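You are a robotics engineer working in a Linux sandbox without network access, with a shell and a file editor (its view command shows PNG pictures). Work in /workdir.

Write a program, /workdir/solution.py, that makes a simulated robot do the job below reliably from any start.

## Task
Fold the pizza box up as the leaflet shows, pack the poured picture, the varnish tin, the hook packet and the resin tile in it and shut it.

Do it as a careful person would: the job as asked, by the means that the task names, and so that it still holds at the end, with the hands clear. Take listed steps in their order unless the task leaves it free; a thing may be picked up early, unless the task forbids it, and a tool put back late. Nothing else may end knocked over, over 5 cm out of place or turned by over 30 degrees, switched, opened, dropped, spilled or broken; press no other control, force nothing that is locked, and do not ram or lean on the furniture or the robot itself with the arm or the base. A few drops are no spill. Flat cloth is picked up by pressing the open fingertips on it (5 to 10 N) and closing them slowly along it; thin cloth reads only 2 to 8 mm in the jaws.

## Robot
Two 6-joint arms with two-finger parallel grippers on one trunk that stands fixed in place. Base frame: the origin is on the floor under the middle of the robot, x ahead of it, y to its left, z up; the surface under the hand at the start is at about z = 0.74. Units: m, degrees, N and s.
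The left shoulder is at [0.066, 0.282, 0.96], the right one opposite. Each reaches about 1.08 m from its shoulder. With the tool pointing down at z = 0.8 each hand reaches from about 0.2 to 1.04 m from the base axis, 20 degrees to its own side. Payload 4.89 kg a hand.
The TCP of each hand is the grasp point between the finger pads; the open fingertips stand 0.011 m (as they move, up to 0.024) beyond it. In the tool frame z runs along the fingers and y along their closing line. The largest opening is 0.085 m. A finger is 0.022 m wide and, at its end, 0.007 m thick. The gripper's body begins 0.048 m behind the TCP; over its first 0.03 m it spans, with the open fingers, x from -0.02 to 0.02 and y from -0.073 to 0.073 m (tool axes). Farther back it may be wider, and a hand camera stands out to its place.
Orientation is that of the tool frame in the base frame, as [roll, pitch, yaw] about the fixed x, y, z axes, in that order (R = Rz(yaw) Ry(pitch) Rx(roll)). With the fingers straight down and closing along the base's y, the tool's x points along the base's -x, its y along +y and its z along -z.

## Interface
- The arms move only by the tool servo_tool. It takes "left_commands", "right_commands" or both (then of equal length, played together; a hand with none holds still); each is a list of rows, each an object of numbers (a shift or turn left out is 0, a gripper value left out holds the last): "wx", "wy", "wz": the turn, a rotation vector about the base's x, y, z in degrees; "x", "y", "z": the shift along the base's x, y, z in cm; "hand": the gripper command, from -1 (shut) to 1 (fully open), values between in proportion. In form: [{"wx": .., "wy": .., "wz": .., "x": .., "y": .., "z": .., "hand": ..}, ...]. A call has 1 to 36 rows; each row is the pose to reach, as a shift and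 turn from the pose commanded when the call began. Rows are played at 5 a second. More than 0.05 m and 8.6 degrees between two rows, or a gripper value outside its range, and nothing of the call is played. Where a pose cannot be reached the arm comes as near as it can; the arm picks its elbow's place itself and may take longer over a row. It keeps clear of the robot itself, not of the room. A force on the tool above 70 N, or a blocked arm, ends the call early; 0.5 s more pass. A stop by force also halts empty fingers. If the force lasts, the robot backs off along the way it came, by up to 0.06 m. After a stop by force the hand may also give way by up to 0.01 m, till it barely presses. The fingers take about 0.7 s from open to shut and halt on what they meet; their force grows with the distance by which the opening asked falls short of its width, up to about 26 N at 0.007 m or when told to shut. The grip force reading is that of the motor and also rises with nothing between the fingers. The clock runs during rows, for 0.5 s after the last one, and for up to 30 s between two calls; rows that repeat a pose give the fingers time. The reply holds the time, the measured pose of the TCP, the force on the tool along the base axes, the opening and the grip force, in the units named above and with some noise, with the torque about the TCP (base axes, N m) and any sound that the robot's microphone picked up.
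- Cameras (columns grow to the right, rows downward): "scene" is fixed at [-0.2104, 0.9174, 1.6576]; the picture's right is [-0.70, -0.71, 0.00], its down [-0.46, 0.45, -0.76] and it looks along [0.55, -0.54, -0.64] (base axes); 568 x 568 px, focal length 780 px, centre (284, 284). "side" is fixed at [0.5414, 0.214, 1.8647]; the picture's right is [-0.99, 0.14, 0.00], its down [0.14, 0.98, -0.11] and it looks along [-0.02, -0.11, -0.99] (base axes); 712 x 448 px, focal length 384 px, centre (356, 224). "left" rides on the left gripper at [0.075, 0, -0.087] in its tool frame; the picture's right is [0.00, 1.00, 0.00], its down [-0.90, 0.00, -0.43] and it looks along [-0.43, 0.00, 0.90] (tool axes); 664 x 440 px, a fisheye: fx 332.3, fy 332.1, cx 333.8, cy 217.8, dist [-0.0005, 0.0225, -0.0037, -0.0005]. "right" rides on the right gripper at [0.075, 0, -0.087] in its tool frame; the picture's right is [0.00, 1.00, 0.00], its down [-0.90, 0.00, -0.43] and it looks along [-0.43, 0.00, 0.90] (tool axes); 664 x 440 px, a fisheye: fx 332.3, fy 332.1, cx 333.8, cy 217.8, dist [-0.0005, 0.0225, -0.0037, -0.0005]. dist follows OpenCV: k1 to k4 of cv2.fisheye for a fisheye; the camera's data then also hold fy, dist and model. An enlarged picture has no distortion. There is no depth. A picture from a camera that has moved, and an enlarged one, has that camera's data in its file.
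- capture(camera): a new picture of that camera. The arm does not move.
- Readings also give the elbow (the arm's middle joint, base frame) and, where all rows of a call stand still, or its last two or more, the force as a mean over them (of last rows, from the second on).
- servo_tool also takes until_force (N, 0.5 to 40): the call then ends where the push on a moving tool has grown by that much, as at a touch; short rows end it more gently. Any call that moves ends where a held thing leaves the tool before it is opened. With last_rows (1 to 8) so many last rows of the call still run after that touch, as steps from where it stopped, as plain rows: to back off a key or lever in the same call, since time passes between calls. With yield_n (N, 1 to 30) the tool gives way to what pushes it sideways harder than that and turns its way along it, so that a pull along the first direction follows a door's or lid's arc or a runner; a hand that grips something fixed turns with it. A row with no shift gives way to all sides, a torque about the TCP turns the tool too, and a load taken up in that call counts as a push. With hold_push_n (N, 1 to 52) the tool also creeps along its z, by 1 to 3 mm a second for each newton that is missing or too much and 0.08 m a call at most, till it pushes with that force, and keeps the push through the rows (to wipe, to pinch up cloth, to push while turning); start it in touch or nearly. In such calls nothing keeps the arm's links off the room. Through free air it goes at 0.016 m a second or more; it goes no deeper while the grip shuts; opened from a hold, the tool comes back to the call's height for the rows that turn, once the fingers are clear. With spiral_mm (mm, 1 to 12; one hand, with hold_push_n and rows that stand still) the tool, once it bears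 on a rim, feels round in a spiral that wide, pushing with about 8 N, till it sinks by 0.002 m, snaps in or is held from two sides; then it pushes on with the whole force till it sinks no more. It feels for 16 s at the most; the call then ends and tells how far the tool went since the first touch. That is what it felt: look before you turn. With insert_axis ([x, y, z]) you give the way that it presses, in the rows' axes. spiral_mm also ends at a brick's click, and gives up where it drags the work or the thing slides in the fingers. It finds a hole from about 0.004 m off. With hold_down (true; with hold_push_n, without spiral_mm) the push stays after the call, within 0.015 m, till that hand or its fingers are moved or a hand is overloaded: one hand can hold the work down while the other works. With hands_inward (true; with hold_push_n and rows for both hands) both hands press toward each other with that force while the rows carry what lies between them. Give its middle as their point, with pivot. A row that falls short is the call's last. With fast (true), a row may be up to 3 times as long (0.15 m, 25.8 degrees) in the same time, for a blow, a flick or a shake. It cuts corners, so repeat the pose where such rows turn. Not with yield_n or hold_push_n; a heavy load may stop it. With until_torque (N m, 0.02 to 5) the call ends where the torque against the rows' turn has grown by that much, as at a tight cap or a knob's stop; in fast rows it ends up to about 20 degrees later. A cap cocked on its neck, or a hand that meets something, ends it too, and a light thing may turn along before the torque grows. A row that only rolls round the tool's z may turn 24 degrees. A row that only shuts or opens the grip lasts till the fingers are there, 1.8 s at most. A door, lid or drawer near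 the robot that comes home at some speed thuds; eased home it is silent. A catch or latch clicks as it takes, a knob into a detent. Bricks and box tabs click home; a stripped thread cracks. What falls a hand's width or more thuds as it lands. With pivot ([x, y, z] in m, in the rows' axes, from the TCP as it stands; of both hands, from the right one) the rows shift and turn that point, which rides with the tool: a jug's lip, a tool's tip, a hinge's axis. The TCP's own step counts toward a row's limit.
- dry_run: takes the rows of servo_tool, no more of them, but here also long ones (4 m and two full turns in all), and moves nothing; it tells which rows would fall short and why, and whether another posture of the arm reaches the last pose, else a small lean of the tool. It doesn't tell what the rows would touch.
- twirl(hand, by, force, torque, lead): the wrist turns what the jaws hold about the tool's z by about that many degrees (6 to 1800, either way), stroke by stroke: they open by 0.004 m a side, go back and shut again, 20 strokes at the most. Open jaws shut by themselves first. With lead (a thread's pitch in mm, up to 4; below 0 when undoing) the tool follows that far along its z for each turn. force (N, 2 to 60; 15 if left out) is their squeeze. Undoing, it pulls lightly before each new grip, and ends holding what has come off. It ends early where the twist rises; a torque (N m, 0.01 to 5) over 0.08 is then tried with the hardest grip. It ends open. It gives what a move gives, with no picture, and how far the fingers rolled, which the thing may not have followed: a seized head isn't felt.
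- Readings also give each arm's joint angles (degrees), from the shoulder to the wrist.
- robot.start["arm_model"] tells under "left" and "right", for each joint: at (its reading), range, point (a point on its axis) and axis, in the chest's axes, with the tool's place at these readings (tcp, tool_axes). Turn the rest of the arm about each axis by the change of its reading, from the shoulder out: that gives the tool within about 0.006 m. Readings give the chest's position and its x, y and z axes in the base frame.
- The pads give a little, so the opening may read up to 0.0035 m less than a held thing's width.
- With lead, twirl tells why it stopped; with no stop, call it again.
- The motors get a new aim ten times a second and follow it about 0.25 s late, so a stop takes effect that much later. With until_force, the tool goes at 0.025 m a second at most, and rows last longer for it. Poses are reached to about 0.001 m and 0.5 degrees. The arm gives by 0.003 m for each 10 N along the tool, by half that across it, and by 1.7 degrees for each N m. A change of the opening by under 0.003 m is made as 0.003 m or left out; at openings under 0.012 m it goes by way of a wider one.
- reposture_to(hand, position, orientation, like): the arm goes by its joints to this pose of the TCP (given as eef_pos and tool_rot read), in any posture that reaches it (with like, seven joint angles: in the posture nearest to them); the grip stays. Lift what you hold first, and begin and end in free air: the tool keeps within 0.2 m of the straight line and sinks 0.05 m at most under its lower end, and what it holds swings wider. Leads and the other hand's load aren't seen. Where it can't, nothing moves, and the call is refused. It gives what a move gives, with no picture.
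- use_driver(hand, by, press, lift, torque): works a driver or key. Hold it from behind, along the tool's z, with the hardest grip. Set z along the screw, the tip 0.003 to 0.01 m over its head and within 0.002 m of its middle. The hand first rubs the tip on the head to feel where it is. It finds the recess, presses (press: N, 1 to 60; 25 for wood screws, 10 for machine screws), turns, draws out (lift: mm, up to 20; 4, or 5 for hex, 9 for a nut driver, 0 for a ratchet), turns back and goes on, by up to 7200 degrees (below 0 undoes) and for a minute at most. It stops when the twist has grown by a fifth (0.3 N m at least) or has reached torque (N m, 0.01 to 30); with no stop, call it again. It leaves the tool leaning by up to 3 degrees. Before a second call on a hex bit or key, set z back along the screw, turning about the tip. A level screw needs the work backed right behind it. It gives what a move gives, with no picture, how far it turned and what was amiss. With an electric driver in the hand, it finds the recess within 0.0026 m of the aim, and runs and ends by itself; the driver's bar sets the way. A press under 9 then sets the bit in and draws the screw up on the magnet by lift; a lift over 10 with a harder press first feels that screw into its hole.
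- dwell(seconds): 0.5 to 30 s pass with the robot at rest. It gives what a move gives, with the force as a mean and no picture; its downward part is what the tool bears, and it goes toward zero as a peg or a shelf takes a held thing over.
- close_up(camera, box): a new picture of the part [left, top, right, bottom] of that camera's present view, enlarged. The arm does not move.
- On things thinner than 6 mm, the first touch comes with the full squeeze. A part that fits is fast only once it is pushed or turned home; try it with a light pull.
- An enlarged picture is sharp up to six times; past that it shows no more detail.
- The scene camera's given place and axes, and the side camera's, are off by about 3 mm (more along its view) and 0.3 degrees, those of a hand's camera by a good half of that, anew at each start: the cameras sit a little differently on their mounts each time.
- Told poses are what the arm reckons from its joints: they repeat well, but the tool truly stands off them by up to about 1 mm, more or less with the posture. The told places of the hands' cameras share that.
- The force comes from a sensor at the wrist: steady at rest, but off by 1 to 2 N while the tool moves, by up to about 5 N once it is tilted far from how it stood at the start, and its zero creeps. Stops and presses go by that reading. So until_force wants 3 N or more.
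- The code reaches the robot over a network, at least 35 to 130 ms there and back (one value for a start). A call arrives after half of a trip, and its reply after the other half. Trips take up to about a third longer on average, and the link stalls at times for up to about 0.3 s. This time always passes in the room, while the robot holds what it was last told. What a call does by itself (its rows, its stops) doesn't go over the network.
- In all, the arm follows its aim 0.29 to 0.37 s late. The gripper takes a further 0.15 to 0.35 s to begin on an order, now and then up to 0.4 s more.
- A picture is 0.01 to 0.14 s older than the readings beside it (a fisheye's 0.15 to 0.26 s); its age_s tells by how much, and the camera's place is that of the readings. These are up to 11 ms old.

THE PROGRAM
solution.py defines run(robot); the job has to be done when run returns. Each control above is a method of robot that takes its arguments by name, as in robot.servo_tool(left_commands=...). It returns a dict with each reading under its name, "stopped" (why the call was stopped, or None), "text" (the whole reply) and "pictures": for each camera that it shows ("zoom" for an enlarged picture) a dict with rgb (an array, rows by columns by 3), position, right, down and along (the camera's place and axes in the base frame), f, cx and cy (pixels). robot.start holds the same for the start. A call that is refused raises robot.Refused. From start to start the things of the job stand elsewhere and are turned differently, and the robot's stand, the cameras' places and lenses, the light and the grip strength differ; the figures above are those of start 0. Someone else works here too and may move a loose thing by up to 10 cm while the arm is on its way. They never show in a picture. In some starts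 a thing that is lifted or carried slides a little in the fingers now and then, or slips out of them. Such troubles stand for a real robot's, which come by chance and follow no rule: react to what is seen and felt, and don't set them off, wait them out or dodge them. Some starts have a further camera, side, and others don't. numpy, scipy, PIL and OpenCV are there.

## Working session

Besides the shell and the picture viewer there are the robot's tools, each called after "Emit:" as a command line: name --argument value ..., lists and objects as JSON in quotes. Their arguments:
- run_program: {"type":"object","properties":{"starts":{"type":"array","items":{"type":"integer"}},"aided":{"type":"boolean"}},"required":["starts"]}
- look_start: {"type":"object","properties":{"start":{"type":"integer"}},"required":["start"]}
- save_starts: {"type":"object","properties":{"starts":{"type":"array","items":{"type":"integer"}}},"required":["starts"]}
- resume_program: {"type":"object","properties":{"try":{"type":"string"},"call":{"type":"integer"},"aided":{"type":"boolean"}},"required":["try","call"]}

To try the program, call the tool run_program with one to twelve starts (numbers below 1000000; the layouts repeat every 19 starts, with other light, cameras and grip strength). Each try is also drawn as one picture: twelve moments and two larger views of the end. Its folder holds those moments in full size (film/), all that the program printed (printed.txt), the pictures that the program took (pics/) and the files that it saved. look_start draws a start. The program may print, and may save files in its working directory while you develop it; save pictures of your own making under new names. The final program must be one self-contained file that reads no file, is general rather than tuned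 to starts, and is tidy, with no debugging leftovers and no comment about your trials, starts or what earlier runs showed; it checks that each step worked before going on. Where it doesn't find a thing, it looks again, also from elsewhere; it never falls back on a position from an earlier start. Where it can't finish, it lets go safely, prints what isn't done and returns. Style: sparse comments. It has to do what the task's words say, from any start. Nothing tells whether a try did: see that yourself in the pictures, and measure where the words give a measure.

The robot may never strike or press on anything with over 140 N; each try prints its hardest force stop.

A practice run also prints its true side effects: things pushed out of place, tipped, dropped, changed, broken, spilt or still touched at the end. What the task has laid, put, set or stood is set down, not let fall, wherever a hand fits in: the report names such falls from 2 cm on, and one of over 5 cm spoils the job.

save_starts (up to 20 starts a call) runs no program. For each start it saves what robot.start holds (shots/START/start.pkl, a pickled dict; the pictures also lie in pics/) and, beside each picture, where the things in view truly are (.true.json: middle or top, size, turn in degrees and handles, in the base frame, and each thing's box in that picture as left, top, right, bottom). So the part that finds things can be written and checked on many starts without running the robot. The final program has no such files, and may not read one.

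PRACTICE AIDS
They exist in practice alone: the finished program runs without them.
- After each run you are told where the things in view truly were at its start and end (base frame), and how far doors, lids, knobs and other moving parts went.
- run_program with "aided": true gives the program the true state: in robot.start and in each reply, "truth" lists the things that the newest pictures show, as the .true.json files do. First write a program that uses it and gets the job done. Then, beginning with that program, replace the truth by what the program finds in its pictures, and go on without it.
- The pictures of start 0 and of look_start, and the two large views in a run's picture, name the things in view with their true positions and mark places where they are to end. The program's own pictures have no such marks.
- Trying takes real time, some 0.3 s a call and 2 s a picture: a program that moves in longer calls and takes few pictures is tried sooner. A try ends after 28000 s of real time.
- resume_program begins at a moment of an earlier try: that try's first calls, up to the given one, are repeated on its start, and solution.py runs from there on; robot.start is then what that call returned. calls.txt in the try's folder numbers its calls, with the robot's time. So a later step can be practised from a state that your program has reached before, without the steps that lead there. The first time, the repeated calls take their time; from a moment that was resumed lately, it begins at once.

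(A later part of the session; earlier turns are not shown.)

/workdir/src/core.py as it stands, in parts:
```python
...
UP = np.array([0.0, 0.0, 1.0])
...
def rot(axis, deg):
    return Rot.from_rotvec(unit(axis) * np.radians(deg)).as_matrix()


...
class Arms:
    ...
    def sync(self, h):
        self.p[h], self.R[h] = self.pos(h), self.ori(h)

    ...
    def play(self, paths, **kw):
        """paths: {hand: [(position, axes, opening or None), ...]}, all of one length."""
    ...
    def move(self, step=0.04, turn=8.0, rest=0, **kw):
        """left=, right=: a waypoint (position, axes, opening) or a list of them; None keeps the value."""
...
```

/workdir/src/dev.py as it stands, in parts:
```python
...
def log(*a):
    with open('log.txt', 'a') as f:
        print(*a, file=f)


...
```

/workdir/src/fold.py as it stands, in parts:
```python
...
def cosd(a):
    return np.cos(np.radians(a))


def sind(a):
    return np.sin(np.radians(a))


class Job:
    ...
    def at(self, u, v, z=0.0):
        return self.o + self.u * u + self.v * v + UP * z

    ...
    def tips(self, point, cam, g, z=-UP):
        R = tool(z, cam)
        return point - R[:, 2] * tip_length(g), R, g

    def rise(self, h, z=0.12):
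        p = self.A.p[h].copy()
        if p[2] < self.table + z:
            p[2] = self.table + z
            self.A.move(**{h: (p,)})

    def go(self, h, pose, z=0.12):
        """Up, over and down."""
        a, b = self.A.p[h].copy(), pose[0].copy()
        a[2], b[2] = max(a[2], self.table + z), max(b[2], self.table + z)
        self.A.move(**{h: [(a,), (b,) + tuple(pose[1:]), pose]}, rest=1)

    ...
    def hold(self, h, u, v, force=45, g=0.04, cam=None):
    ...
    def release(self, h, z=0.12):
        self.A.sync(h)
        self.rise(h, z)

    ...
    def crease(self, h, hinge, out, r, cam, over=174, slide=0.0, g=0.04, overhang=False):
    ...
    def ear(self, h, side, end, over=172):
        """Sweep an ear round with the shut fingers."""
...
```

```bash
cd /workdir; ls; cat src/core.py; cat src/fold.py
```

```text
L
__pycache__
geo.py
mk.sh
mont.py
pics
runs
shots
solution.py
src
start0
top.py
util.py
v
import numpy as np
import cv2
from scipy.spatial.transform import Rotation as Rot, Slerp

HANDS = ('left', 'right')
UP = np.array([0.0, 0.0, 1.0])


def unit(v):
    v = np.asarray(v, float)
    return v / np.linalg.norm(v)


def rot(axis, deg):
    return Rot.from_rotvec(unit(axis) * np.radians(deg)).as_matrix()


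def tool(z, x):
    """Tool axes with the fingers along z and the camera on the side of x."""
    z = unit(z)
    x = unit(np.asarray(x, float) - z * np.dot(x, z))
    return np.column_stack([x, np.cross(z, x), z])


def angle_between(Ra, Rb):
    return np.degrees(Rot.from_matrix(Rb @ Ra.T).magnitude())


class Arms:
    def __init__(self, robot):
        self.robot = robot
        self.last = robot.start
        self.p, self.R, self.g = {}, {}, {}
        for h in HANDS:
            self.sync(h)
            self.g[h] = min(self.last[h + '_grip_width'], 0.085)

    def pos(self, h):
        return np.array(self.last[h + '_eef_pos'])

    def ori(self, h):
        return Rot.from_euler('xyz', self.last[h + '_tool_rot'], degrees=True).as_matrix()

    def force(self, h):
        return np.array(self.last[h + '_force'])

    def width(self, h):
        return self.last[h + '_grip_width']

    def sync(self, h):
        self.p[h], self.R[h] = self.pos(h), self.ori(h)

    def row(self, h, p, R, g):
        d = (p - self.p[h]) * 100
        w = Rot.from_matrix(R @ self.R[h].T).as_rotvec(degrees=True)
        r = dict(x=d[0], y=d[1], z=d[2], wx=w[0], wy=w[1], wz=w[2])
        if g is not None:
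            r['hand'] = np.clip(g / 0.0425 - 1, -1, 1)
        return {k: float(v) for k, v in r.items()}

    def play(self, paths, **kw):
        """paths: {hand: [(position, axes, opening or None), ...]}, all of one length."""
        n = len(next(iter(paths.values())))
        i = 0
        while i < n:
            j = min(i + 36, n)
            for h, path in paths.items():
                while j > i + 1 and any(angle_between(self.R[h], q[1]) > 170 for q in path[i:j]):
                    j -= 1
            args = {h + '_commands': [self.row(h, *q) for q in path[i:j]] for h, path in paths.items()}
            self.last = self.robot.servo_tool(**args, **kw)
            for h, path in paths.items():
                self.p[h], self.R[h] = path[j - 1][0].copy(), path[j - 1][1].copy()
                for q in path[i:j]:
                    if q[2] is not None:
                        self.g[h] = q[2]
            if self.last['stopped']:
                for h in paths:
                    self.sync(h)
                return self.last['stopped']
            i = j
        return None

    def move(self, step=0.04, turn=8.0, rest=0, **kw):
        """left=, right=: a waypoint (position, axes, opening) or a list of them; None keeps the value."""
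        ways = {}
        for h in HANDS:
            w = kw.pop(h, None)
            if w is None:
                continue
            p, R, pts = self.p[h], self.R[h], []
            for q in (w if isinstance(w, list) else [w]):
                q = tuple(q) + (None,) * (3 - len(q))
                p = p if q[0] is None else np.asarray(q[0], float)
                R = R if q[1] is None else q[1]
                pts.append((p, R, q[2]))
            ways[h] = pts
        legs = max(len(w) for w in ways.values())
        paths = {h: [] for h in ways}
        at = {h: (self.p[h], self.R[h], self.g[h]) for h in ways}
        for k in range(legs):
            to = {h: w[min(k, len(w) - 1)] for h, w in ways.items()}
            n = max(max(np.linalg.norm(to[h][0] - at[h][0]) / step, angle_between(at[h][1], to[h][1]) / turn) for h in ways)
            n = max(1, int(np.ceil(n - 1e-6)))
            for h in ways:
                (p0, R0, g0), (p1, R1, g1) = at[h], to[h]
                w = Rot.from_matrix(R1 @ R0.T).as_rotvec()
                for t in np.arange(1, n + 1) / n:
                    g = None if g1 is None else g0 + (g1 - g0) * t
                    paths[h].append((p0 + (p1 - p0) * t, Rot.from_rotvec(w * t).as_matrix() @ R0, g))
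                at[h] = (p1, R1, g0 if g1 is None else g1)
        for h in paths:
            paths[h] += [paths[h][-1]] * rest
        return self.play(paths, **kw)

    def grip(self, **widths):
        return self.play({h: [(self.p[h], self.R[h], g)] for h, g in widths.items()})


def project(cam, P):
    d = np.asarray(P, float) - cam['position']
    x, y, z = d @ cam['right'], d @ cam['down'], d @ cam['along']
    if cam.get('model') == 'fisheye':
        r = np.maximum(np.hypot(x, y), 1e-9)
        t = np.arctan2(r, z)
        k = cam['dist']
        s = t * (1 + k[0] * t**2 + k[1] * t**4 + k[2] * t**6 + k[3] * t**8) / r
        s = np.where(t < 1.35, s, 1e5)
    else:
        s = np.where(z > 1e-3, 1 / np.maximum(z, 1e-3), 1e5)
    return np.stack([cam['cx'] + cam['f'] * x * s, cam['cy'] + cam.get('fy', cam['f']) * y * s], -1)


PAD = 0.0062
CARD = 0.003


def tip_length(g):
    return float(np.sqrt(0.05715**2 - (g / 2 - 0.0053)**2) - 0.0326)


def cosd(a):
    return np.cos(np.radians(a))


def sind(a):
    return np.sin(np.radians(a))


class Job:
    def __init__(self, robot):
        self.robot = robot
        self.A = Arms(robot)
        self.table = 0.74

    def set_frame(self, o, v):
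        self.o = np.array([o[0], o[1], self.table])
        self.v = unit([v[0], v[1], 0])
        self.u = np.cross(self.v, UP)
        self.u *= np.sign(self.u[0])
        self.F, self.L = ('left', 'right') if self.v[1] < 0 else ('right', 'left')

    def at(self, u, v, z=0.0):
        return self.o + self.u * u + self.v * v + UP * z

    def own(self, h):
        return -self.v if h == self.F else self.v

    def pad(self, point, out, tilt, cam, g):
        """Pose that puts the inner edge of the outer fingertip at point, leaning outward by tilt."""
        R = tool(-out * sind(tilt) - UP * cosd(tilt), cam)
        side = np.sign(R[:, 1] @ (out * cosd(tilt) - UP * sind(tilt)))
        return point - R @ [0, side * g / 2, tip_length(g)], R, g

    def tips(self, point, cam, g, z=-UP):
        R = tool(z, cam)
        return point - R[:, 2] * tip_length(g), R, g

    def rise(self, h, z=0.12):
        p = self.A.p[h].copy()
        if p[2] < self.table + z:
            p[2] = self.table + z
            self.A.move(**{h: (p,)})

    def go(self, h, pose, z=0.12):
        """Up, over and down."""
        a, b = self.A.p[h].copy(), pose[0].copy()
        a[2], b[2] = max(a[2], self.table + z), max(b[2], self.table + z)
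        self.A.move(**{h: [(a,), (b,) + tuple(pose[1:]), pose]}, rest=1)

    def park(self, h):
        self.go(h, self.tips(self.at(0, 0.07, 0.2) + self.own(h) * 0.3, self.own(h), 0.04))

    def hold(self, h, u, v, force=45, g=0.04, cam=None):
        A = self.A
        cam = self.own(h) if cam is None else cam
        self.go(h, self.tips(self.at(u, v, 0.009), cam, g))
        A.move(**{h: self.tips(self.at(u, v, 0.0), cam, g)}, step=0.003)
        A.move(**{h: (None,)}, rest=4, hold_push_n=force, hold_down=True)
        f = A.force(h) * [1, 1, 0]
        A.move(**{h: (A.p[h] + f / 4000,)}, rest=2, hold_push_n=force, hold_down=True)
        self.note('hold')

    def release(self, h, z=0.12):
        self.A.sync(h)
        self.rise(h, z)

    def pry(self, h, hinge, out, r, cam, tilts, load, top=40, g=0.04):
        """Push the card's edge towards its crease and carry it up by friction."""
        A = self.A
        P = lambda s, z, a: self.pad(hinge + out * s + UP * z, out, a, cam, g)
        a0, a1 = tilts
        self.go(h, P(r + 0.006, 0.008, a0), z=0.075)
        z = PAD * sind(a0)
        A.move(**{h: [P(r + 0.006, z - 0.005, a0), P(r - load, z - 0.005, a0)]}, step=0.004, rest=1)
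        self.note('load')
        arc = [P((r - load) * cosd(t), z + (r - load) * sind(t), a0 + (a1 - a0) * min(1, t / 20)) for t in np.arange(0, top + 0.1, min(4, 0.17 / r))]
        A.play({h: arc + arc[-1:]})
        self.note('pried')
        return A.force(h) @ out > 2

    def crease(self, h, hinge, out, r, cam, over=174, slide=0.0, g=0.04, overhang=False):
        A = self.A
        if not overhang:
            self.pry(h, hinge, out, r, cam, (5, 5), 0.009, 24)
            A.move(**{h: (A.p[h] + out * 0.02,)})
        self.pry(h, hinge, out, r, cam, (8, 18), 0.006)
        rho = r - 0.011
        P = lambda t: self.pad(hinge + out * (rho * cosd(t) + CARD / 2 * sind(t)) + UP * (CARD / 2 + rho * sind(t) - CARD / 2 * cosd(t)),
                               out, np.interp(t, [70, 110], [18, 6]), cam, g)
        A.move(**{h: [P(t) for t in np.linspace(55, over, 13)]}, rest=2)
        self.note('over')
        A.move(**{h: [P(t) for t in np.linspace(over - 15, 80, 6)]}, rest=1)
        self.note('back')

    def ear(self, h, side, end, over=172):
        """Sweep an ear round with the shut fingers."""
        A = self.A
        hinge = self.at(side * 0.0915, end * 0.0932, 0.022)
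        cam = self.own(h)

        def P(t, extra=0.0):
            d = self.v * end * cosd(t) - self.u * side * sind(t)
            n = self.u * side * cosd(t) + self.v * end * sind(t)
            a, b = abs(n @ self.v), abs(n @ self.u)
            reach = max(0.011 * a + PAD * b, 0.0075 * a + 0.0135 * b)
            return self.tips(hinge + d * 0.033 + n * (reach + CARD / 2 + extra), cam, 0.0)
        self.go(h, P(0, 0.015), z=0.09)
        A.move(**{h: [P(t) for t in np.linspace(0, over, 15)]}, rest=2)
        self.note('ear over')
        A.move(**{h: [P(t) for t in np.linspace(over - 20, 70, 5)]})
        self.rise(h, 0.09)
        self.note('ear')

    def drag(self, o, v):
        A = self.A
        spots = {self.F: -0.04, self.L: 0.24}
        pose = lambda h, z: self.tips(self.at(0, spots[h], z), self.own(h), 0.04)
        A.move(**{h: [pose(h, 0.1), pose(h, 0.008)] for h in HANDS}, rest=1)
        A.move(**{h: pose(h, -0.001) for h in HANDS}, step=0.003, rest=1)
        self.note('drag0')
        o0, v0 = self.o, self.v
        ways = {h: [] for h in HANDS}
        for t in np.linspace(0, 1, 7)[1:]:
            self.set_frame(o0 + (o - o0) * t, v0 + (v - v0) * t)
            for h in HANDS:
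                ways[h].append(pose(h, -0.001))
        A.move(**ways, step=0.012, rest=1)
        self.note('drag1')
        A.move(**{h: pose(h, 0.1) for h in HANDS})
```

```bash
cd /workdir; cat src/dev.py; cat src/e5.py; cat mk.sh; cat L; cat mont.py; ls runs | tail; ls runs/015*; ls start0/pics
```

```text
def truth(r):
    return {t['name'].replace('pizza box ', ''): t for t in r.get('truth', [])}


def angles(r):
    return ' '.join(f"{n}={t['now']:.0f}" for n, t in sorted(truth(r).items()) if 'now' in t)


def true_frame(r):
    T = truth(r)
    c = np.array(T['pizza box']['centre'])
    a = np.radians(T['pizza box']['yaw'])
    for n in ('lid flap', 'lid'):
        if n in T and abs(T[n]['now']) < 1 and abs(T[n]['centre'][2] - 0.741) < 0.002 and T['pizza box'].get('tilt', 0) < 1:
            v = np.array(T[n]['centre']) - c
            a2 = np.arctan2(v[1], v[0]) - np.pi / 2
            if abs((a2 - a + np.pi) % (2 * np.pi) - np.pi) < 0.02:
                a = a2
                break
    return np.array([c[0], c[1], 0.74]), rot(UP, np.degrees(a))


def log(*a):
    with open('log.txt', 'a') as f:
        print(*a, file=f)


def fmt(v, k=1, d=1):
    return '[' + ' '.join(f'{x * k:.{d}f}' for x in v) + ']'


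def show(A, o, B, tag='', hands=HANDS):
    s = ' | '.join(f"{h[0]} {fmt(B.T @ (A.pos(h) - o), 1000)} f{fmt(B.T @ A.force(h))} w{A.width(h) * 1000:.0f}" for h in hands)
    T = truth(A.last)
    b = T.get('pizza box')
    extra = [l[:110] for l in A.last['text'].split('\n') if ':' not in l or any(k in l for k in ('sound', 'reach', 'stop', 'click', 'short', 'heard'))]
    short = lambda n: ''.join(w[0] for w in n.split()) if n != 'lid' else 'lid'
    log(f"{A.last.get('clock')} {tag} {s}", ' '.join(f"{short(n)}={t['now']:.0f}" for n, t in sorted(T.items()) if 'now' in t and abs(t['now']) > 0.6),
        '' if b is None else f"box{fmt(B.T @ (np.array(b['centre']) - o), 1000, 0)} y{b['yaw']:.0f} t{b['tilt']}", extra if extra else '')


def zoom_at(robot, camera, P, half=55):
    cam = robot.capture(camera=camera)['pictures'][camera]
    u = project(cam, P)
    h, w = cam['rgb'].shape[:2]
    a, b = half, half * h / w
    x, y = np.clip(u[0], a, w - a), np.clip(u[1], b, h - b)
    return robot.close_up(camera=camera, box=[int(x - a), int(y - b), int(x + a), int(y + b)])


def dev_note(self, tag=''):
    A = self.A
    B = np.column_stack([self.u, self.v, UP])
    show(A, self.o, B, tag)


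def dev_locate(self, snap=False):
    if snap or 'pizza box' not in truth(self.A.last):
        self.A.last = dict(self.A.last, truth=self.robot.capture(camera='side')['truth'])
    o, B = true_frame(self.A.last)
    T = truth(self.A.last)
    v = B[:, 1]
    vs = [np.cross(t['axis'], UP) for t in T.values() if 'axis' in t and abs(np.dot(t['axis'], v)) < 0.1 and abs(t['axis'][2]) < 0.05]
    for n in ('lid', 'lid flap'):
        if n in T and T[n]['pivot'][2] < 0.745:
            d = np.array(T[n]['pivot']) - o
            v = unit(d * [1, 1, 0])
    self.set_frame(o, v)


EDGES = {16: 0.445, 17: 0.465, 2: 0.575}
Job.note = dev_note
Job.locate = dev_locate

def run(robot):
    J = Job(robot); A=J.A
    J.locate(True)
    sg=np.sign(J.v[1])
    J.drag(np.array([0.445+0.10,-sg*0.08,0.74]),np.array([0,sg,0.]))
    J.locate(True); J.note('dragged')
    F,L=J.F,J.L
    J.hold(L,0,0.065); J.locate()
    J.crease(F,J.at(-0.0915,-0.05),-J.u,0.047,-J.v,overhang=True); J.locate()
    J.go(F,J.tips(J.at(0.1,-0.08,0.1),-J.v,0.04))
    J.crease(F,J.at(0.0915,-0.05),J.u,0.047,-J.v); J.locate()
    J.rise(F)
    J.ear(F,1,-1); J.ear(F,-1,-1)
    J.release(L); J.go(L,J.tips(J.at(0,0.22,0.1),J.v,0.0))
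    J.hold(F,0,-0.04,25); J.locate()
    J.ear(L,1,1); J.ear(L,-1,1)
    J.release(F)
    robot.capture(camera='scene')
#!/bin/bash
cd /workdir; cat src/core.py src/fold.py src/dev.py "$@" > solution.py; python3 -m py_compile solution.py
#!/bin/bash
d=$(ls -d /workdir/runs/* | tail -1); echo $d; cat $d/log.txt
import sys,glob
from PIL import Image
# usage: mont.py cols width files...
cols,w=int(sys.argv[1]),int(sys.argv[2]); fs=sys.argv[3:]
ims=[Image.open(f).convert('RGB') for f in fs]
h=max(int(i.size[1]*w/i.size[0]) for i in ims)
rows=(len(ims)+cols-1)//cols
M=Image.new('RGB',(w*cols,h*rows))
for i,im in enumerate(ims): M.paste(im.resize((w,int(im.size[1]*w/im.size[0])),Image.LANCZOS),((i%cols)*w,(i//cols)*h))
M.save('/workdir/v/m.jpg',quality=88)
006_start16
007_start16
008_start16
009_start16
010_start16
011_start16
012_start16
013_start16
014_start16
015_start16
calls.txt
film
film.png
log.txt
pics
printed.txt
solution.py
000_left.json
000_left.png
000_right.json
000_right.png
000_scene.json
000_scene.png
000_side.json
000_side.png
```

```bash
cd /workdir; cat runs/015*/log.txt; ls runs/015*/film runs/015*/pics; cat runs/015*/calls.txt | cut -c1-150 | head -80
```

```text
5.5 drag0 l [0.2 -39.8 25.6] f[-0.5 -0.6 8.7] w41 | r [0.2 240.0 25.0] f[-1.8 0.7 7.2] w41  box[0 0 1] y178 t0 
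8.8 drag1 l [1.9 -39.6 25.4] f[2.9 -0.5 7.8] w40 | r [2.5 240.3 25.1] f[3.8 0.7 8.0] w40  box[53 3 1] y178 t0 
10.8 dragged l [-53.7 -41.1 122.7] f[-0.2 0.2 -0.2] w40 | r [-43.8 238.6 122.5] f[-0.5 0.7 0.0] w41  box[0 0 2] y178 t0 
19.4 hold l [-54.3 -40.8 123.0] f[0.0 0.3 -0.3] w40 | r [1.0 64.6 23.9] f[-4.6 3.5 45.6] w44  box[0 0 1] y178 t0 
24.7 load l [-119.9 -49.9 21.4] f[-12.4 0.0 4.6] w43 | r [0.6 64.5 23.9] f[-3.7 3.4 44.9] w44  box[1 -0 1] y178 t0 
26.3 pried l [-120.8 -50.2 28.2] f[-3.2 -1.0 -1.4] w40 | r [0.9 64.5 23.9] f[-3.7 2.8 45.0] w44 rs=7 box[1 -1 1] y178 t0 ['stopped in row 3 (left hand): the held thing left the tool; the commanded pose is now the measured one']
30.7 over l [-39.4 -49.0 39.3] f[-7.8 1.9 15.7] w44 | r [2.1 64.7 23.7] f[-0.9 2.0 43.8] w44 rbe=-52 rfe=-52 rs=154 box[5 -0 1] y177 t0 
32.8 back l [-84.5 -50.2 65.3] f[-0.2 0.1 0.1] w41 | r [2.3 64.7 23.7] f[-0.7 2.3 44.4] w44 rbe=-27 rfe=-27 rs=80 box[5 -0 1] y177 t0 
40.3 load l [117.2 -50.9 24.0] f[14.0 -1.9 1.4] w43 | r [-2.0 65.0 23.6] f[-2.4 2.0 45.1] w44 rbe=-27 rs=80 box[-1 0 1] y178 t0 
42.6 pried l [113.5 -51.4 40.7] f[11.0 -2.3 -2.1] w42 | r [-2.2 64.8 23.6] f[-2.6 2.5 45.2] w44 ls=20 rbe=-27 rs=80 box[-2 0 1] y178 t0 
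47.5 load l [118.9 -49.7 25.8] f[4.3 0.2 5.3] w41 | r [-2.3 64.7 23.6] f[-2.2 2.2 44.8] w44 ls=4 rbe=-27 rs=80 box[-2 0 1] y178 t0 
50.8 pried l [113.3 -50.1 55.1] f[5.4 0.6 -4.0] w41 | r [-2.3 64.6 23.6] f[-2.7 1.9 44.8] w44 ls=38 rbe=-27 rs=80 box[-2 0 1] y178 t0 
55.2 over l [44.3 -50.0 41.9] f[7.9 -1.7 15.6] w44 | r [-2.5 64.6 23.6] f[-2.4 1.6 44.7] w44 lbe=-30 lfe=-30 ls=148 rbe=-27 rfe=-27 rs=80 box[-2 0 1] y178 t0 
58.2 back l [87.3 -49.2 65.3] f[-0.1 0.3 -0.7] w40 | r [-2.4 64.6 23.6] f[-2.5 1.6 45.0] w44 lbe=-12 lfe=-12 ls=78 rbe=-27 rs=80 box[-2 0 1] y178 t0 
66.4 ear over l [71.4 -61.8 47.3] f[-0.5 0.1 0.1] w0 | r [-1.3 64.5 23.6] f[-2.4 1.8 44.8] w44 lbe=-12 lfe=157 ls=70 rbe=-27 rs=80 box[0 0 1] y178 t0 
69.2 ear l [64.9 -116.9 90.8] f[-0.2 0.3 -0.1] w0 | r [-1.2 64.5 23.6] f[-2.5 1.6 44.1] w44 lbe=-12 lfe=81 ls=70 rbe=-27 rs=80 box[-0 -1 1] y178 t0 
73.5 ear over l [-78.3 -128.4 58.6] f[-1.0 -0.1 3.2] w0 | r [-0.6 64.7 25.4] f[-0.7 0.3 7.6] w39 lbe=-12 lfe=81 ls=70 rbe=-27 rfe=1 rs=122 box[0 0 1] y178 t0 ['stops so far: 1, the hardest at 70 N', 'stopped in row 7 (right hand): the force on the tool passed its limit at 70 N (the readings are from after the']
76.6 ear l [-64.6 -117.7 89.6] f[0.1 0.4 -0.6] w0 | r [-0.5 64.2 25.0] f[0.4 -0.2 5.2] w39 lbe=-12 lfe=81 ls=70 rbe=-27 rfe=-10 rs=80 box[12 -0 1] y172 t0 ['stops so far: 1, the hardest at 70 N']
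88.4 hold l [1.2 -40.7 25.1] f[-2.3 -0.9 25.7] w42 | r [-0.9 220.4 122.4] f[-0.3 0.3 0.5] w0 lfe=81 ls=70 rfe=-10 rs=80 box[12 -0 1] y172 t0 ['stops so far: 1, the hardest at 70 N']
94.8 ear over l [-15.2 -39.0 25.1] f[-2.2 -1.0 25.5] w42 | r [70.4 63.4 44.8] f[-0.8 1.1 0.6] w0 lbe=156 lfe=81 ls=71 rbe=-27 rfe=-10 rs=80 box[0 0 1] y171 t0 ['stops so far: 1, the hardest at 70 N']
98.5 ear l [-15.2 -38.9 25.1] f[-2.4 -1.1 25.3] w42 | r [64.8 118.4 88.0] f[-0.4 0.6 0.3] w0 lbe=81 lfe=81 ls=71 rfe=-10 rs=80 box[0 0 1] y172 t0 ['stops so far: 1, the hardest at 70 N']
105.1 ear over l [-13.1 -41.4 24.6] f[0.9 -8.0 26.1] w42 | r [-72.1 63.8 44.1] f[-2.2 1.8 2.0] w0 lbe=81 lfe=81 ls=71 rbe=-18 rfe=-17 rs=131 box[8 -5 1] y174 t0 ['stops so far: 1, the hardest at 70 N']
107.9 ear l [-12.8 -39.3 24.5] f[2.0 -0.8 26.5] w42 | r [-65.8 118.3 87.0] f[-0.1 0.1 0.0] w0 lfe=81 ls=71 rbe=-10 rfe=-17 rs=115 box[9 -2 1] y175 t0 ['stops so far: 1, the hardest at 70 N']
runs/015_start16/film:
00_0s.png
01_11s.png
02_18s.png
03_31s.png
04_43s.png
05_58s.png
06_66s.png
07_78s.png
08_88s.png
09_101s.png
10_107s.png
11_109s.png

runs/015_start16/pics:
000_left.json
000_left.png
000_right.json
000_right.png
000_scene.json
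000_scene.png
000_side.json
000_side.png
001_side.json
001_side.png
008_side.json
008_side.png
067_scene.json
067_scene.png
1 0.1 s capture
2 4.0 s servo_tool
3 5.5 s servo_tool
4 8.8 s servo_tool
5 10.8 s servo_tool
6 10.8 s capture
7 13.5 s servo_tool
8 15.6 s servo_tool
9 18.1 s servo_tool
10 19.4 s servo_tool
11 22.4 s servo_tool
12 24.7 s servo_tool
13 26.3 s servo_tool
14 30.7 s servo_tool
15 32.8 s servo_tool
16 35.3 s servo_tool
17 37.2 s servo_tool
18 40.3 s servo_tool
19 42.6 s servo_tool
20 43.5 s servo_tool
21 45.2 s servo_tool
22 47.5 s servo_tool
23 50.8 s servo_tool
24 55.2 s servo_tool
25 58.2 s servo_tool
26 60.2 s servo_tool
27 62.3 s servo_tool
28 66.4 s servo_tool
29 68.1 s servo_tool
30 69.2 s servo_tool
31 71.7 s servo_tool
32 73.5 s servo_tool
33 75.4 s servo_tool
34 76.6 s servo_tool
35 77.9 s servo_tool
36 80.0 s servo_tool
37 83.2 s servo_tool
38 84.5 s servo_tool
39 87.1 s servo_tool
40 88.4 s servo_tool
41 90.7 s servo_tool
42 94.8 s servo_tool
43 96.5 s servo_tool
44 98.5 s servo_tool
45 101.0 s servo_tool
46 105.1 s servo_tool
47 106.8 s servo_tool
48 107.9 s servo_tool
49 109.0 s servo_tool
50 109.0 s capture
```

View /workdir/runs/015_start16/film.png

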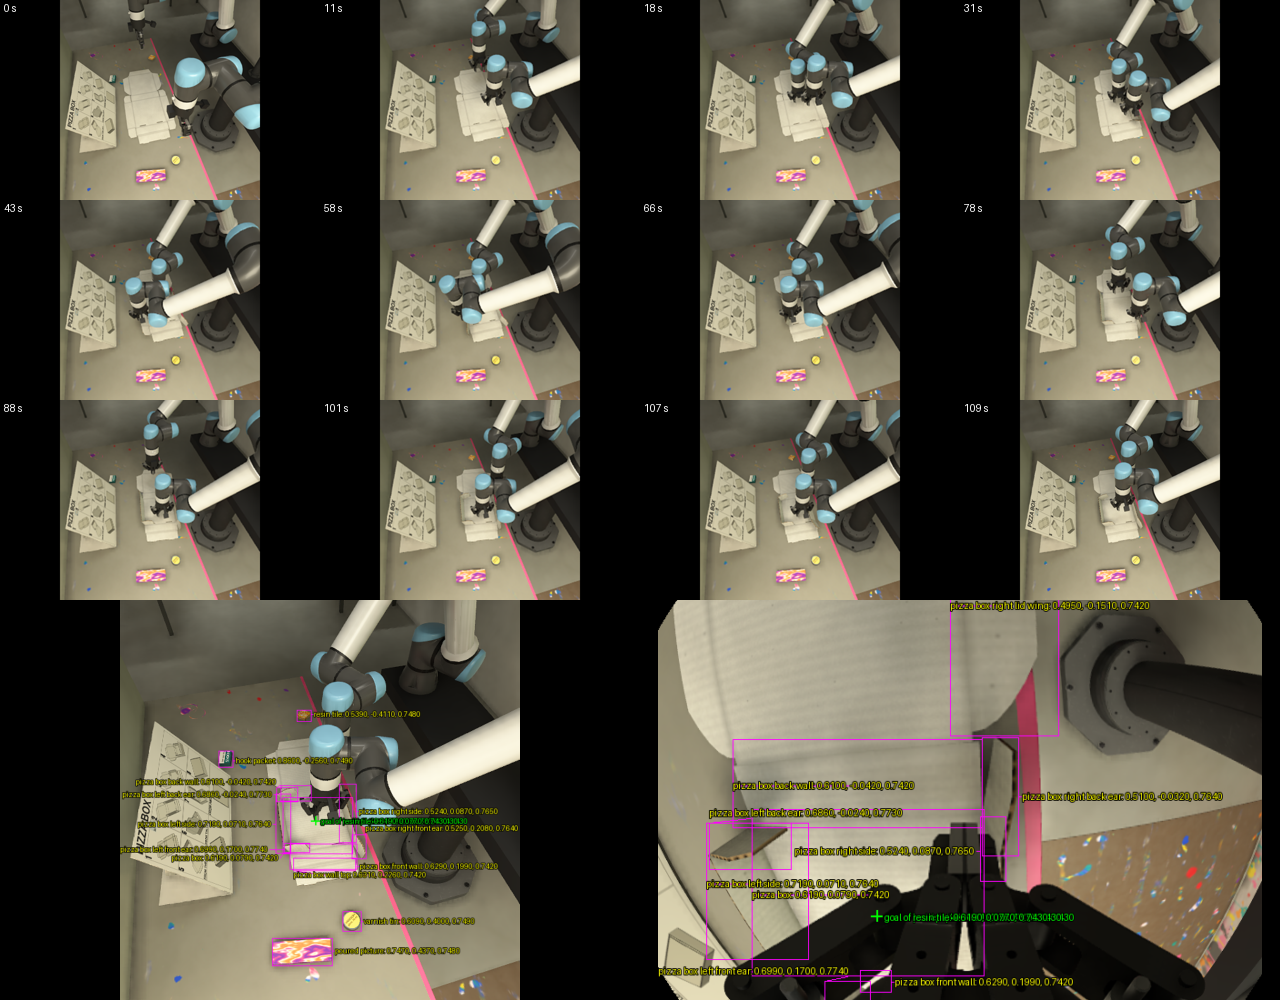

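```bash
cd /workdir; cut -c1-260 runs/012*/log.txt; cat runs/015*/printed.txt | tail -5; python3 - <<'E'
import pickle
s=pickle.load(open('shots/16/start.pkl','rb'))
import json
print(json.dumps(s['arm_model'],default=lambda x:x.tolist())[:2500])
print([k for k in s])
E
```

```text
8.3 press r [-20.5 59.7 12.8] f[11.4 7.7 44.1] w86  box[0 0 1] y178 t0 
18.4 == a5-5 press0.005 load0.007 z=0.8 l [118.0 -39.9 24.1] f[13.7 0.9 14.2] w43  box[-1 -1 1] y178 t0 
19.7    th6 l [117.4 -40.5 27.6] f[10.1 -1.3 -1.2] w42 rs=4 box[-2 -1 1] y178 t0 
21.0    th15 l [115.8 -40.8 34.4] f[9.7 -0.8 -2.9] w42 rs=12 box[-2 -1 1] y178 t0 
22.1    th25 l [113.1 -40.6 42.1] f[9.2 -0.6 -2.1] w42 rs=21 box[-3 -1 1] y178 t0 
23.9    th35 l [106.3 -40.1 51.7] f[0.2 0.6 0.1] w40 rs=3 box[-3 -1 1] y178 t0 
25.0    th45 l [103.6 -40.2 57.9] f[0.4 -0.3 -0.1] w40 rs=3 box[-3 -1 1] y178 t0 
25.9    off l [130.0 -40.8 59.3] f[-0.1 0.3 0.2] w40 rs=3 box[-3 -1 1] y178 t0 
33.6 == a0-15 press0.005 load0.007 z=3.4 l [-116.7 -71.6 25.2] f[-4.9 0.2 7.5] w41 rs=3 box[-3 -1 1] y178 t0 
34.9    th6 l [-115.2 -71.2 32.3] f[-0.2 0.4 -0.4] w40 rs=3 box[-3 -1 1] y178 t0 
36.2    th15 l [-116.9 -71.3 41.1] f[-0.6 0.5 -0.6] w40 rs=3 box[-3 -1 1] y178 t0 
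37.3    th25 l [-116.2 -71.1 49.9] f[-0.5 0.3 -0.8] w40 rs=3 box[-3 -1 1] y178 t0 
38.4    th35 l [-113.2 -71.2 56.9] f[-0.6 -0.1 -0.4] w40 rs=3 box[-3 -1 1] y178 t0 
39.5    th45 l [-110.5 -71.4 63.2] f[-0.8 0.5 -0.8] w40 rs=3 box[-3 -1 1] y178 t0 
40.4    off l [-136.6 -71.5 61.7] f[-0.4 0.5 -0.4] w40 rs=3 box[-3 -1 1] y178 t0 
48.8 press l [-1.9 127.6 87.3] f[-0.2 -1.3 1.5] w85 rs=3 box[-1 12 2] y178 t0 
55.3 == a3-25 press0.005 load0.007 z=1.0 r [100.6 282.3 23.4] f[7.0 1.2 13.1] w41 rs=3 box[-7 6 2] y178 t0 ['stops so far: 1, the hardest at 70 N']
56.5    th6 r [100.7 282.3 29.7] f[-0.5 0.4 0.2] w30 rs=3 box[-9 5 2] y179 t0 ['stops so far: 1, the hardest at 70 N', 'stopped in row 3 (right hand): the held thing left the tool; the commanded pose is now the measured one']
57.9    th15 r [104.9 281.9 38.9] f[-0.5 0.2 0.3] w40 rs=3 box[-9 5 2] y179 t0 ['stops so far: 1, the hardest at 70 N']
58.9    th25 r [105.4 282.3 46.1] f[-0.1 0.2 -0.1] w40 rs=3 box[-9 5 2] y179 t0 ['stops so far: 1, the hardest at 70 N']
60.1    th35 r [102.8 281.8 52.6] f[-0.7 -0.4 0.0] w40 rs=3 box[-9 5 2] y179 t0 ['stops so far: 1, the hardest at 70 N']
61.2    th45 r [101.3 282.2 57.5] f[-0.5 0.2 0.0] w40 rs=3 box[-9 5 2] y179 t0 ['stops so far: 1, the hardest at 70 N']
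62.1    off r [126.1 282.2 63.9] f[-0.7 0.4 0.5] w40 rs=3 box[-9 5 2] y179 t0 ['stops so far: 1, the hardest at 70 N']
70.1 == a0-0 press0.008 load0.01 z=2.8 r [-108.8 275.1 24.4] f[-5.8 0.2 12.7] w42 rs=3 box[-3 5 2] y178 t0 ['stops so far: 1, the hardest at 70 N']
71.1    th6 r [-105.0 274.8 28.8] f[0.4 0.2 0.6] w39 rs=3 box[-0 4 2] y178 t0 ['stops so far: 1, the hardest at 70 N', 'stopped in row 3 (right hand): the held thing left the tool; the commanded pose is now the measured one']
72.4    th15 r [-103.7 274.7 35.0] f[-0.0 0.3 0.1] w39 rs=3 box[-0 4 2] y178 t0 ['stops so far: 1, the hardest at 70 N']
73.5    th25 r [-101.7 274.2 41.5] f[-0.1 0.5 0.1] w39 rs=3 box[-0 4 2] y178 t0 ['stops so far: 1, the hardest at 70 N']
74.6    th35 r [-100.0 274.5 47.3] f[-0.0 0.9 -0.1] w39 rs=3 box[-0 4 2] y178 t0 ['stops so far: 1, the hardest at 70 N']
75.7    th45 r [-99.1 274.3 52.7] f[-0.1 0.4 0.0] w39 rs=3 box[-0 4 2] y178 t0 ['stops so far: 1, the hardest at 70 N']
76.6    off r [-125.3 274.6 57.2] f[0.2 0.3 0.5] w39 rs=3 box[-0 4 2] y178 t0 ['stops so far: 1, the hardest at 70 N']
{"left": {"at": [-6.18, 6.19, 0.0, 99.62, 105.87, 89.99, -6.18], "range": [[-170.0, 170.0], [-95.0, 112.0], [0.0, 0.0], [2.0, 164.0], [-66.0, 273.0], [-170.0, 170.0], [-175.0, 175.0]], "point": [[0.06, 0.42, 0.0], [0.0749, 0.2828, 0.0], [0.0749, 0.2828, 0.0], [0.1063, 0.418, 0.4225], [0.4813, 0.4586, 0.3157], [0.495, 0.3323, 0.3157], [0.5945, 0.3431, 0.2158]], "axis": [[0.0, 0.0, -1.0], [-0.1077, 0.9942, 0.0], [0.0, 0.0, 0.0], [-0.1077, 0.9942, 0.0], [0.1077, -0.9942, 0.0], [0.9942, 0.1077, 0.001], [-0.001, 0.0, 1.0]], "slides": [false, false, false, false, false, false, false], "tcp": [0.5946, 0.3431, 0.0738], "tool_axes": [[-1.0, -0.0001, -0.001], [-0.0001, 1.0, 0.0], [0.001, 0.0, -1.0]]}, "right":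 {"at": [6.9, 16.69, 0.0, 86.58, 103.27, 89.98, 6.92], "range": [[-170.0, 170.0], [-95.0, 112.0], [0.0, 0.0], [2.0, 164.0], [-66.0, 273.0], [-170.0, 170.0], [-175.0, 175.0]], "point": [[0.06, -0.42, 0.0], [0.0434, -0.283, 0.0], [0.0434, -0.283, 0.0], [0.1803, -0.3984, 0.4071], [0.5591, -0.3526, 0.3172], [0.5438, -0.2265, 0.3172], [0.6431, -0.2144, 0.2172]], "axis": [[0.0, 0.0, 1.0], [-0.1201, 0.9928, 0.0], [0.0, 0.0, 0.0], [-0.1201, 0.9928, 0.0], [0.1201, -0.9928, 0.0], [-0.9928, -0.1201, 0.0], [0.0, 0.0003, -1.0]], "slides": [false, false, false, false, false, false, false], "tcp": [0.6431, -0.2144, 0.0751], "tool_axes": [[-1.0, 0.0003, 0.0], [0.0003, 1.0, 0.0003], [0.0, 0.0003, -1.0]]}}
['stopped', 'text', 'clock', 'left_eef_pos', 'left_tool_rot', 'left_force', 'left_ft_torque', 'left_grip_width', 'left_grip_force', 'left_joint angles', 'left_elbow', 'right_eef_pos', 'right_tool_rot', 'right_force', 'right_ft_torque', 'right_grip_width', 'right_grip_force', 'right_joint angles', 'right_elbow', 'chest position', 'chest axes', 'pictures', 'arm_model']
```

```bash
cd /workdir; python3 mont.py 2 568 runs/015*/film/06_66s.png runs/015*/film/07_78s.png
```

```text
(no output)
```

View /workdir/v/m.jpg

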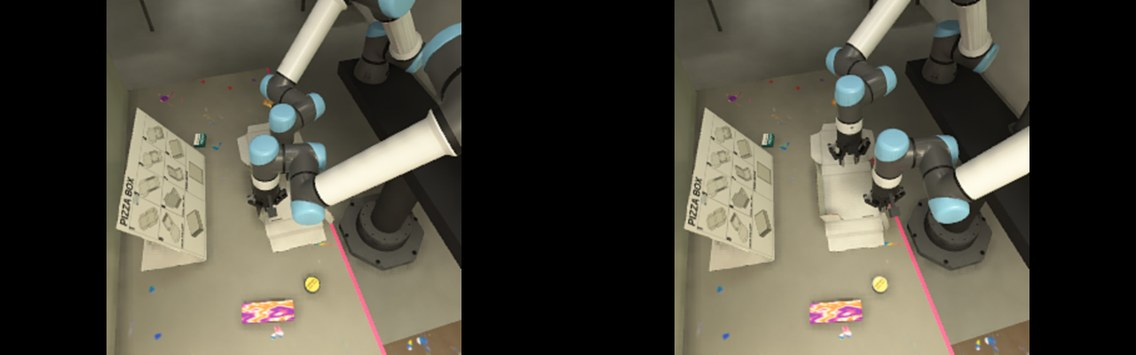

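```bash
cd /workdir
python3 - <<'E'
import re
s=open('src/core.py').read()
s=s.replace("""            if self.last['stopped']:
                for h in paths:
                    self.sync(h)
                return self.last['stopped']
            i = j
""","""            stop = self.last['stopped']
            if stop:
                for h in paths:
                    self.sync(h)
                row = re.search(r'row (\\d+)', stop)
                if carrying or 'left the tool' not in stop or not row:
                    return stop
                j = i + max(1, min(int(row.group(1)), j - i))
                rest = {h: path[min(j, n - 1)] for h, path in paths.items()}
                if self.move(carrying=True, **rest, **kw):
                    return self.last['stopped']
            i = j
""").replace("def play(self, paths, **kw):","def play(self, paths, carrying=False, **kw):").replace("import numpy as np","import re\n\nimport numpy as np")
open('src/core.py','w').write(s)
s=open('src/fold.py').read()
a=s.index("    def ear("); b=s.index("    def drag(")
s=s[:a]+'''    def ear(self, h, side, end, over=156):
        """Straddle an ear with the fingers and turn it about its crease."""
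        A = self.A
        hinge = self.at(side * 0.0915, end * 0.0932, 0.024)
        flip = 1 if side > 0 else -1

        def P(t, g=0.006, shift=0.0):
            d = self.v * end * cosd(t) - self.u * side * sind(t)
            return self.tips(hinge + d * 0.037 + self.u * side * shift, d * flip, g)
        self.go(h, P(0, 0.06, 0.012), z=0.09)
        A.move(**{h: P(0)}, step=0.003, rest=2)
        self.note('ear in')
        A.move(**{h: [P(t) for t in np.linspace(0, over, 21)]}, rest=2)
        self.note('ear over')
        A.move(**{h: [P(t) for t in np.linspace(over - 8, 85, 9)] + [P(85, 0.03)]}, rest=3)
        self.rise(h, 0.09)
        self.note('ear')

    def drag(self, o, v, depth=0.001):
'''+s[b:].split('\n',1)[1].replace('-0.001','-depth')
s=s.replace("""        A.move(**{h: [P(t) for t in np.linspace(55, over, 13)]}, rest=2)
""","""        deep = P(over)
        A.move(**{h: [P(t) for t in np.linspace(55, over, 13)] + [(deep[0] - UP * 0.005,)]}, rest=2)
""")
open('src/fold.py','w').write(s)
E
cat > src/e6.py <<'E'

def run(robot):
    J = Job(robot); A=J.A
    J.locate(True)
    sg=np.sign(J.v[1])
    J.drag(J.o+[-0.03,0.08,0],rot(UP,10)@J.v, 0.001)
    J.locate(True); J.note('dragged')
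    J.drag(np.array([0.62,-sg*0.08,0.74]),np.array([0,sg,0.]),-0.001)
    J.locate(True); J.note('dragged'); log(J.o,J.v)
    F,L=J.F,J.L
    J.hold(L,0,0.065); J.locate()
    J.crease(F,J.at(-0.0915,-0.05),-J.u,0.047,-J.v); J.locate()
    J.go(F,J.tips(J.at(0.1,-0.08,0.1),-J.v,0.04))
    J.crease(F,J.at(0.0915,-0.05),J.u,0.047,-J.v); J.locate()
    J.rise(F)
    J.release(L)
    J.hold(L,0,0.25,25); J.locate()
    J.ear(F,1,-1); J.ear(F,-1,-1)
    J.release(L)
    J.hold(F,0,-0.16,25); J.locate()
    J.ear(L,1,1); J.ear(L,-1,1)
    J.release(F)
    robot.capture(camera='scene')
E
./mk.sh src/e6.py
```

```text
(no output)
```

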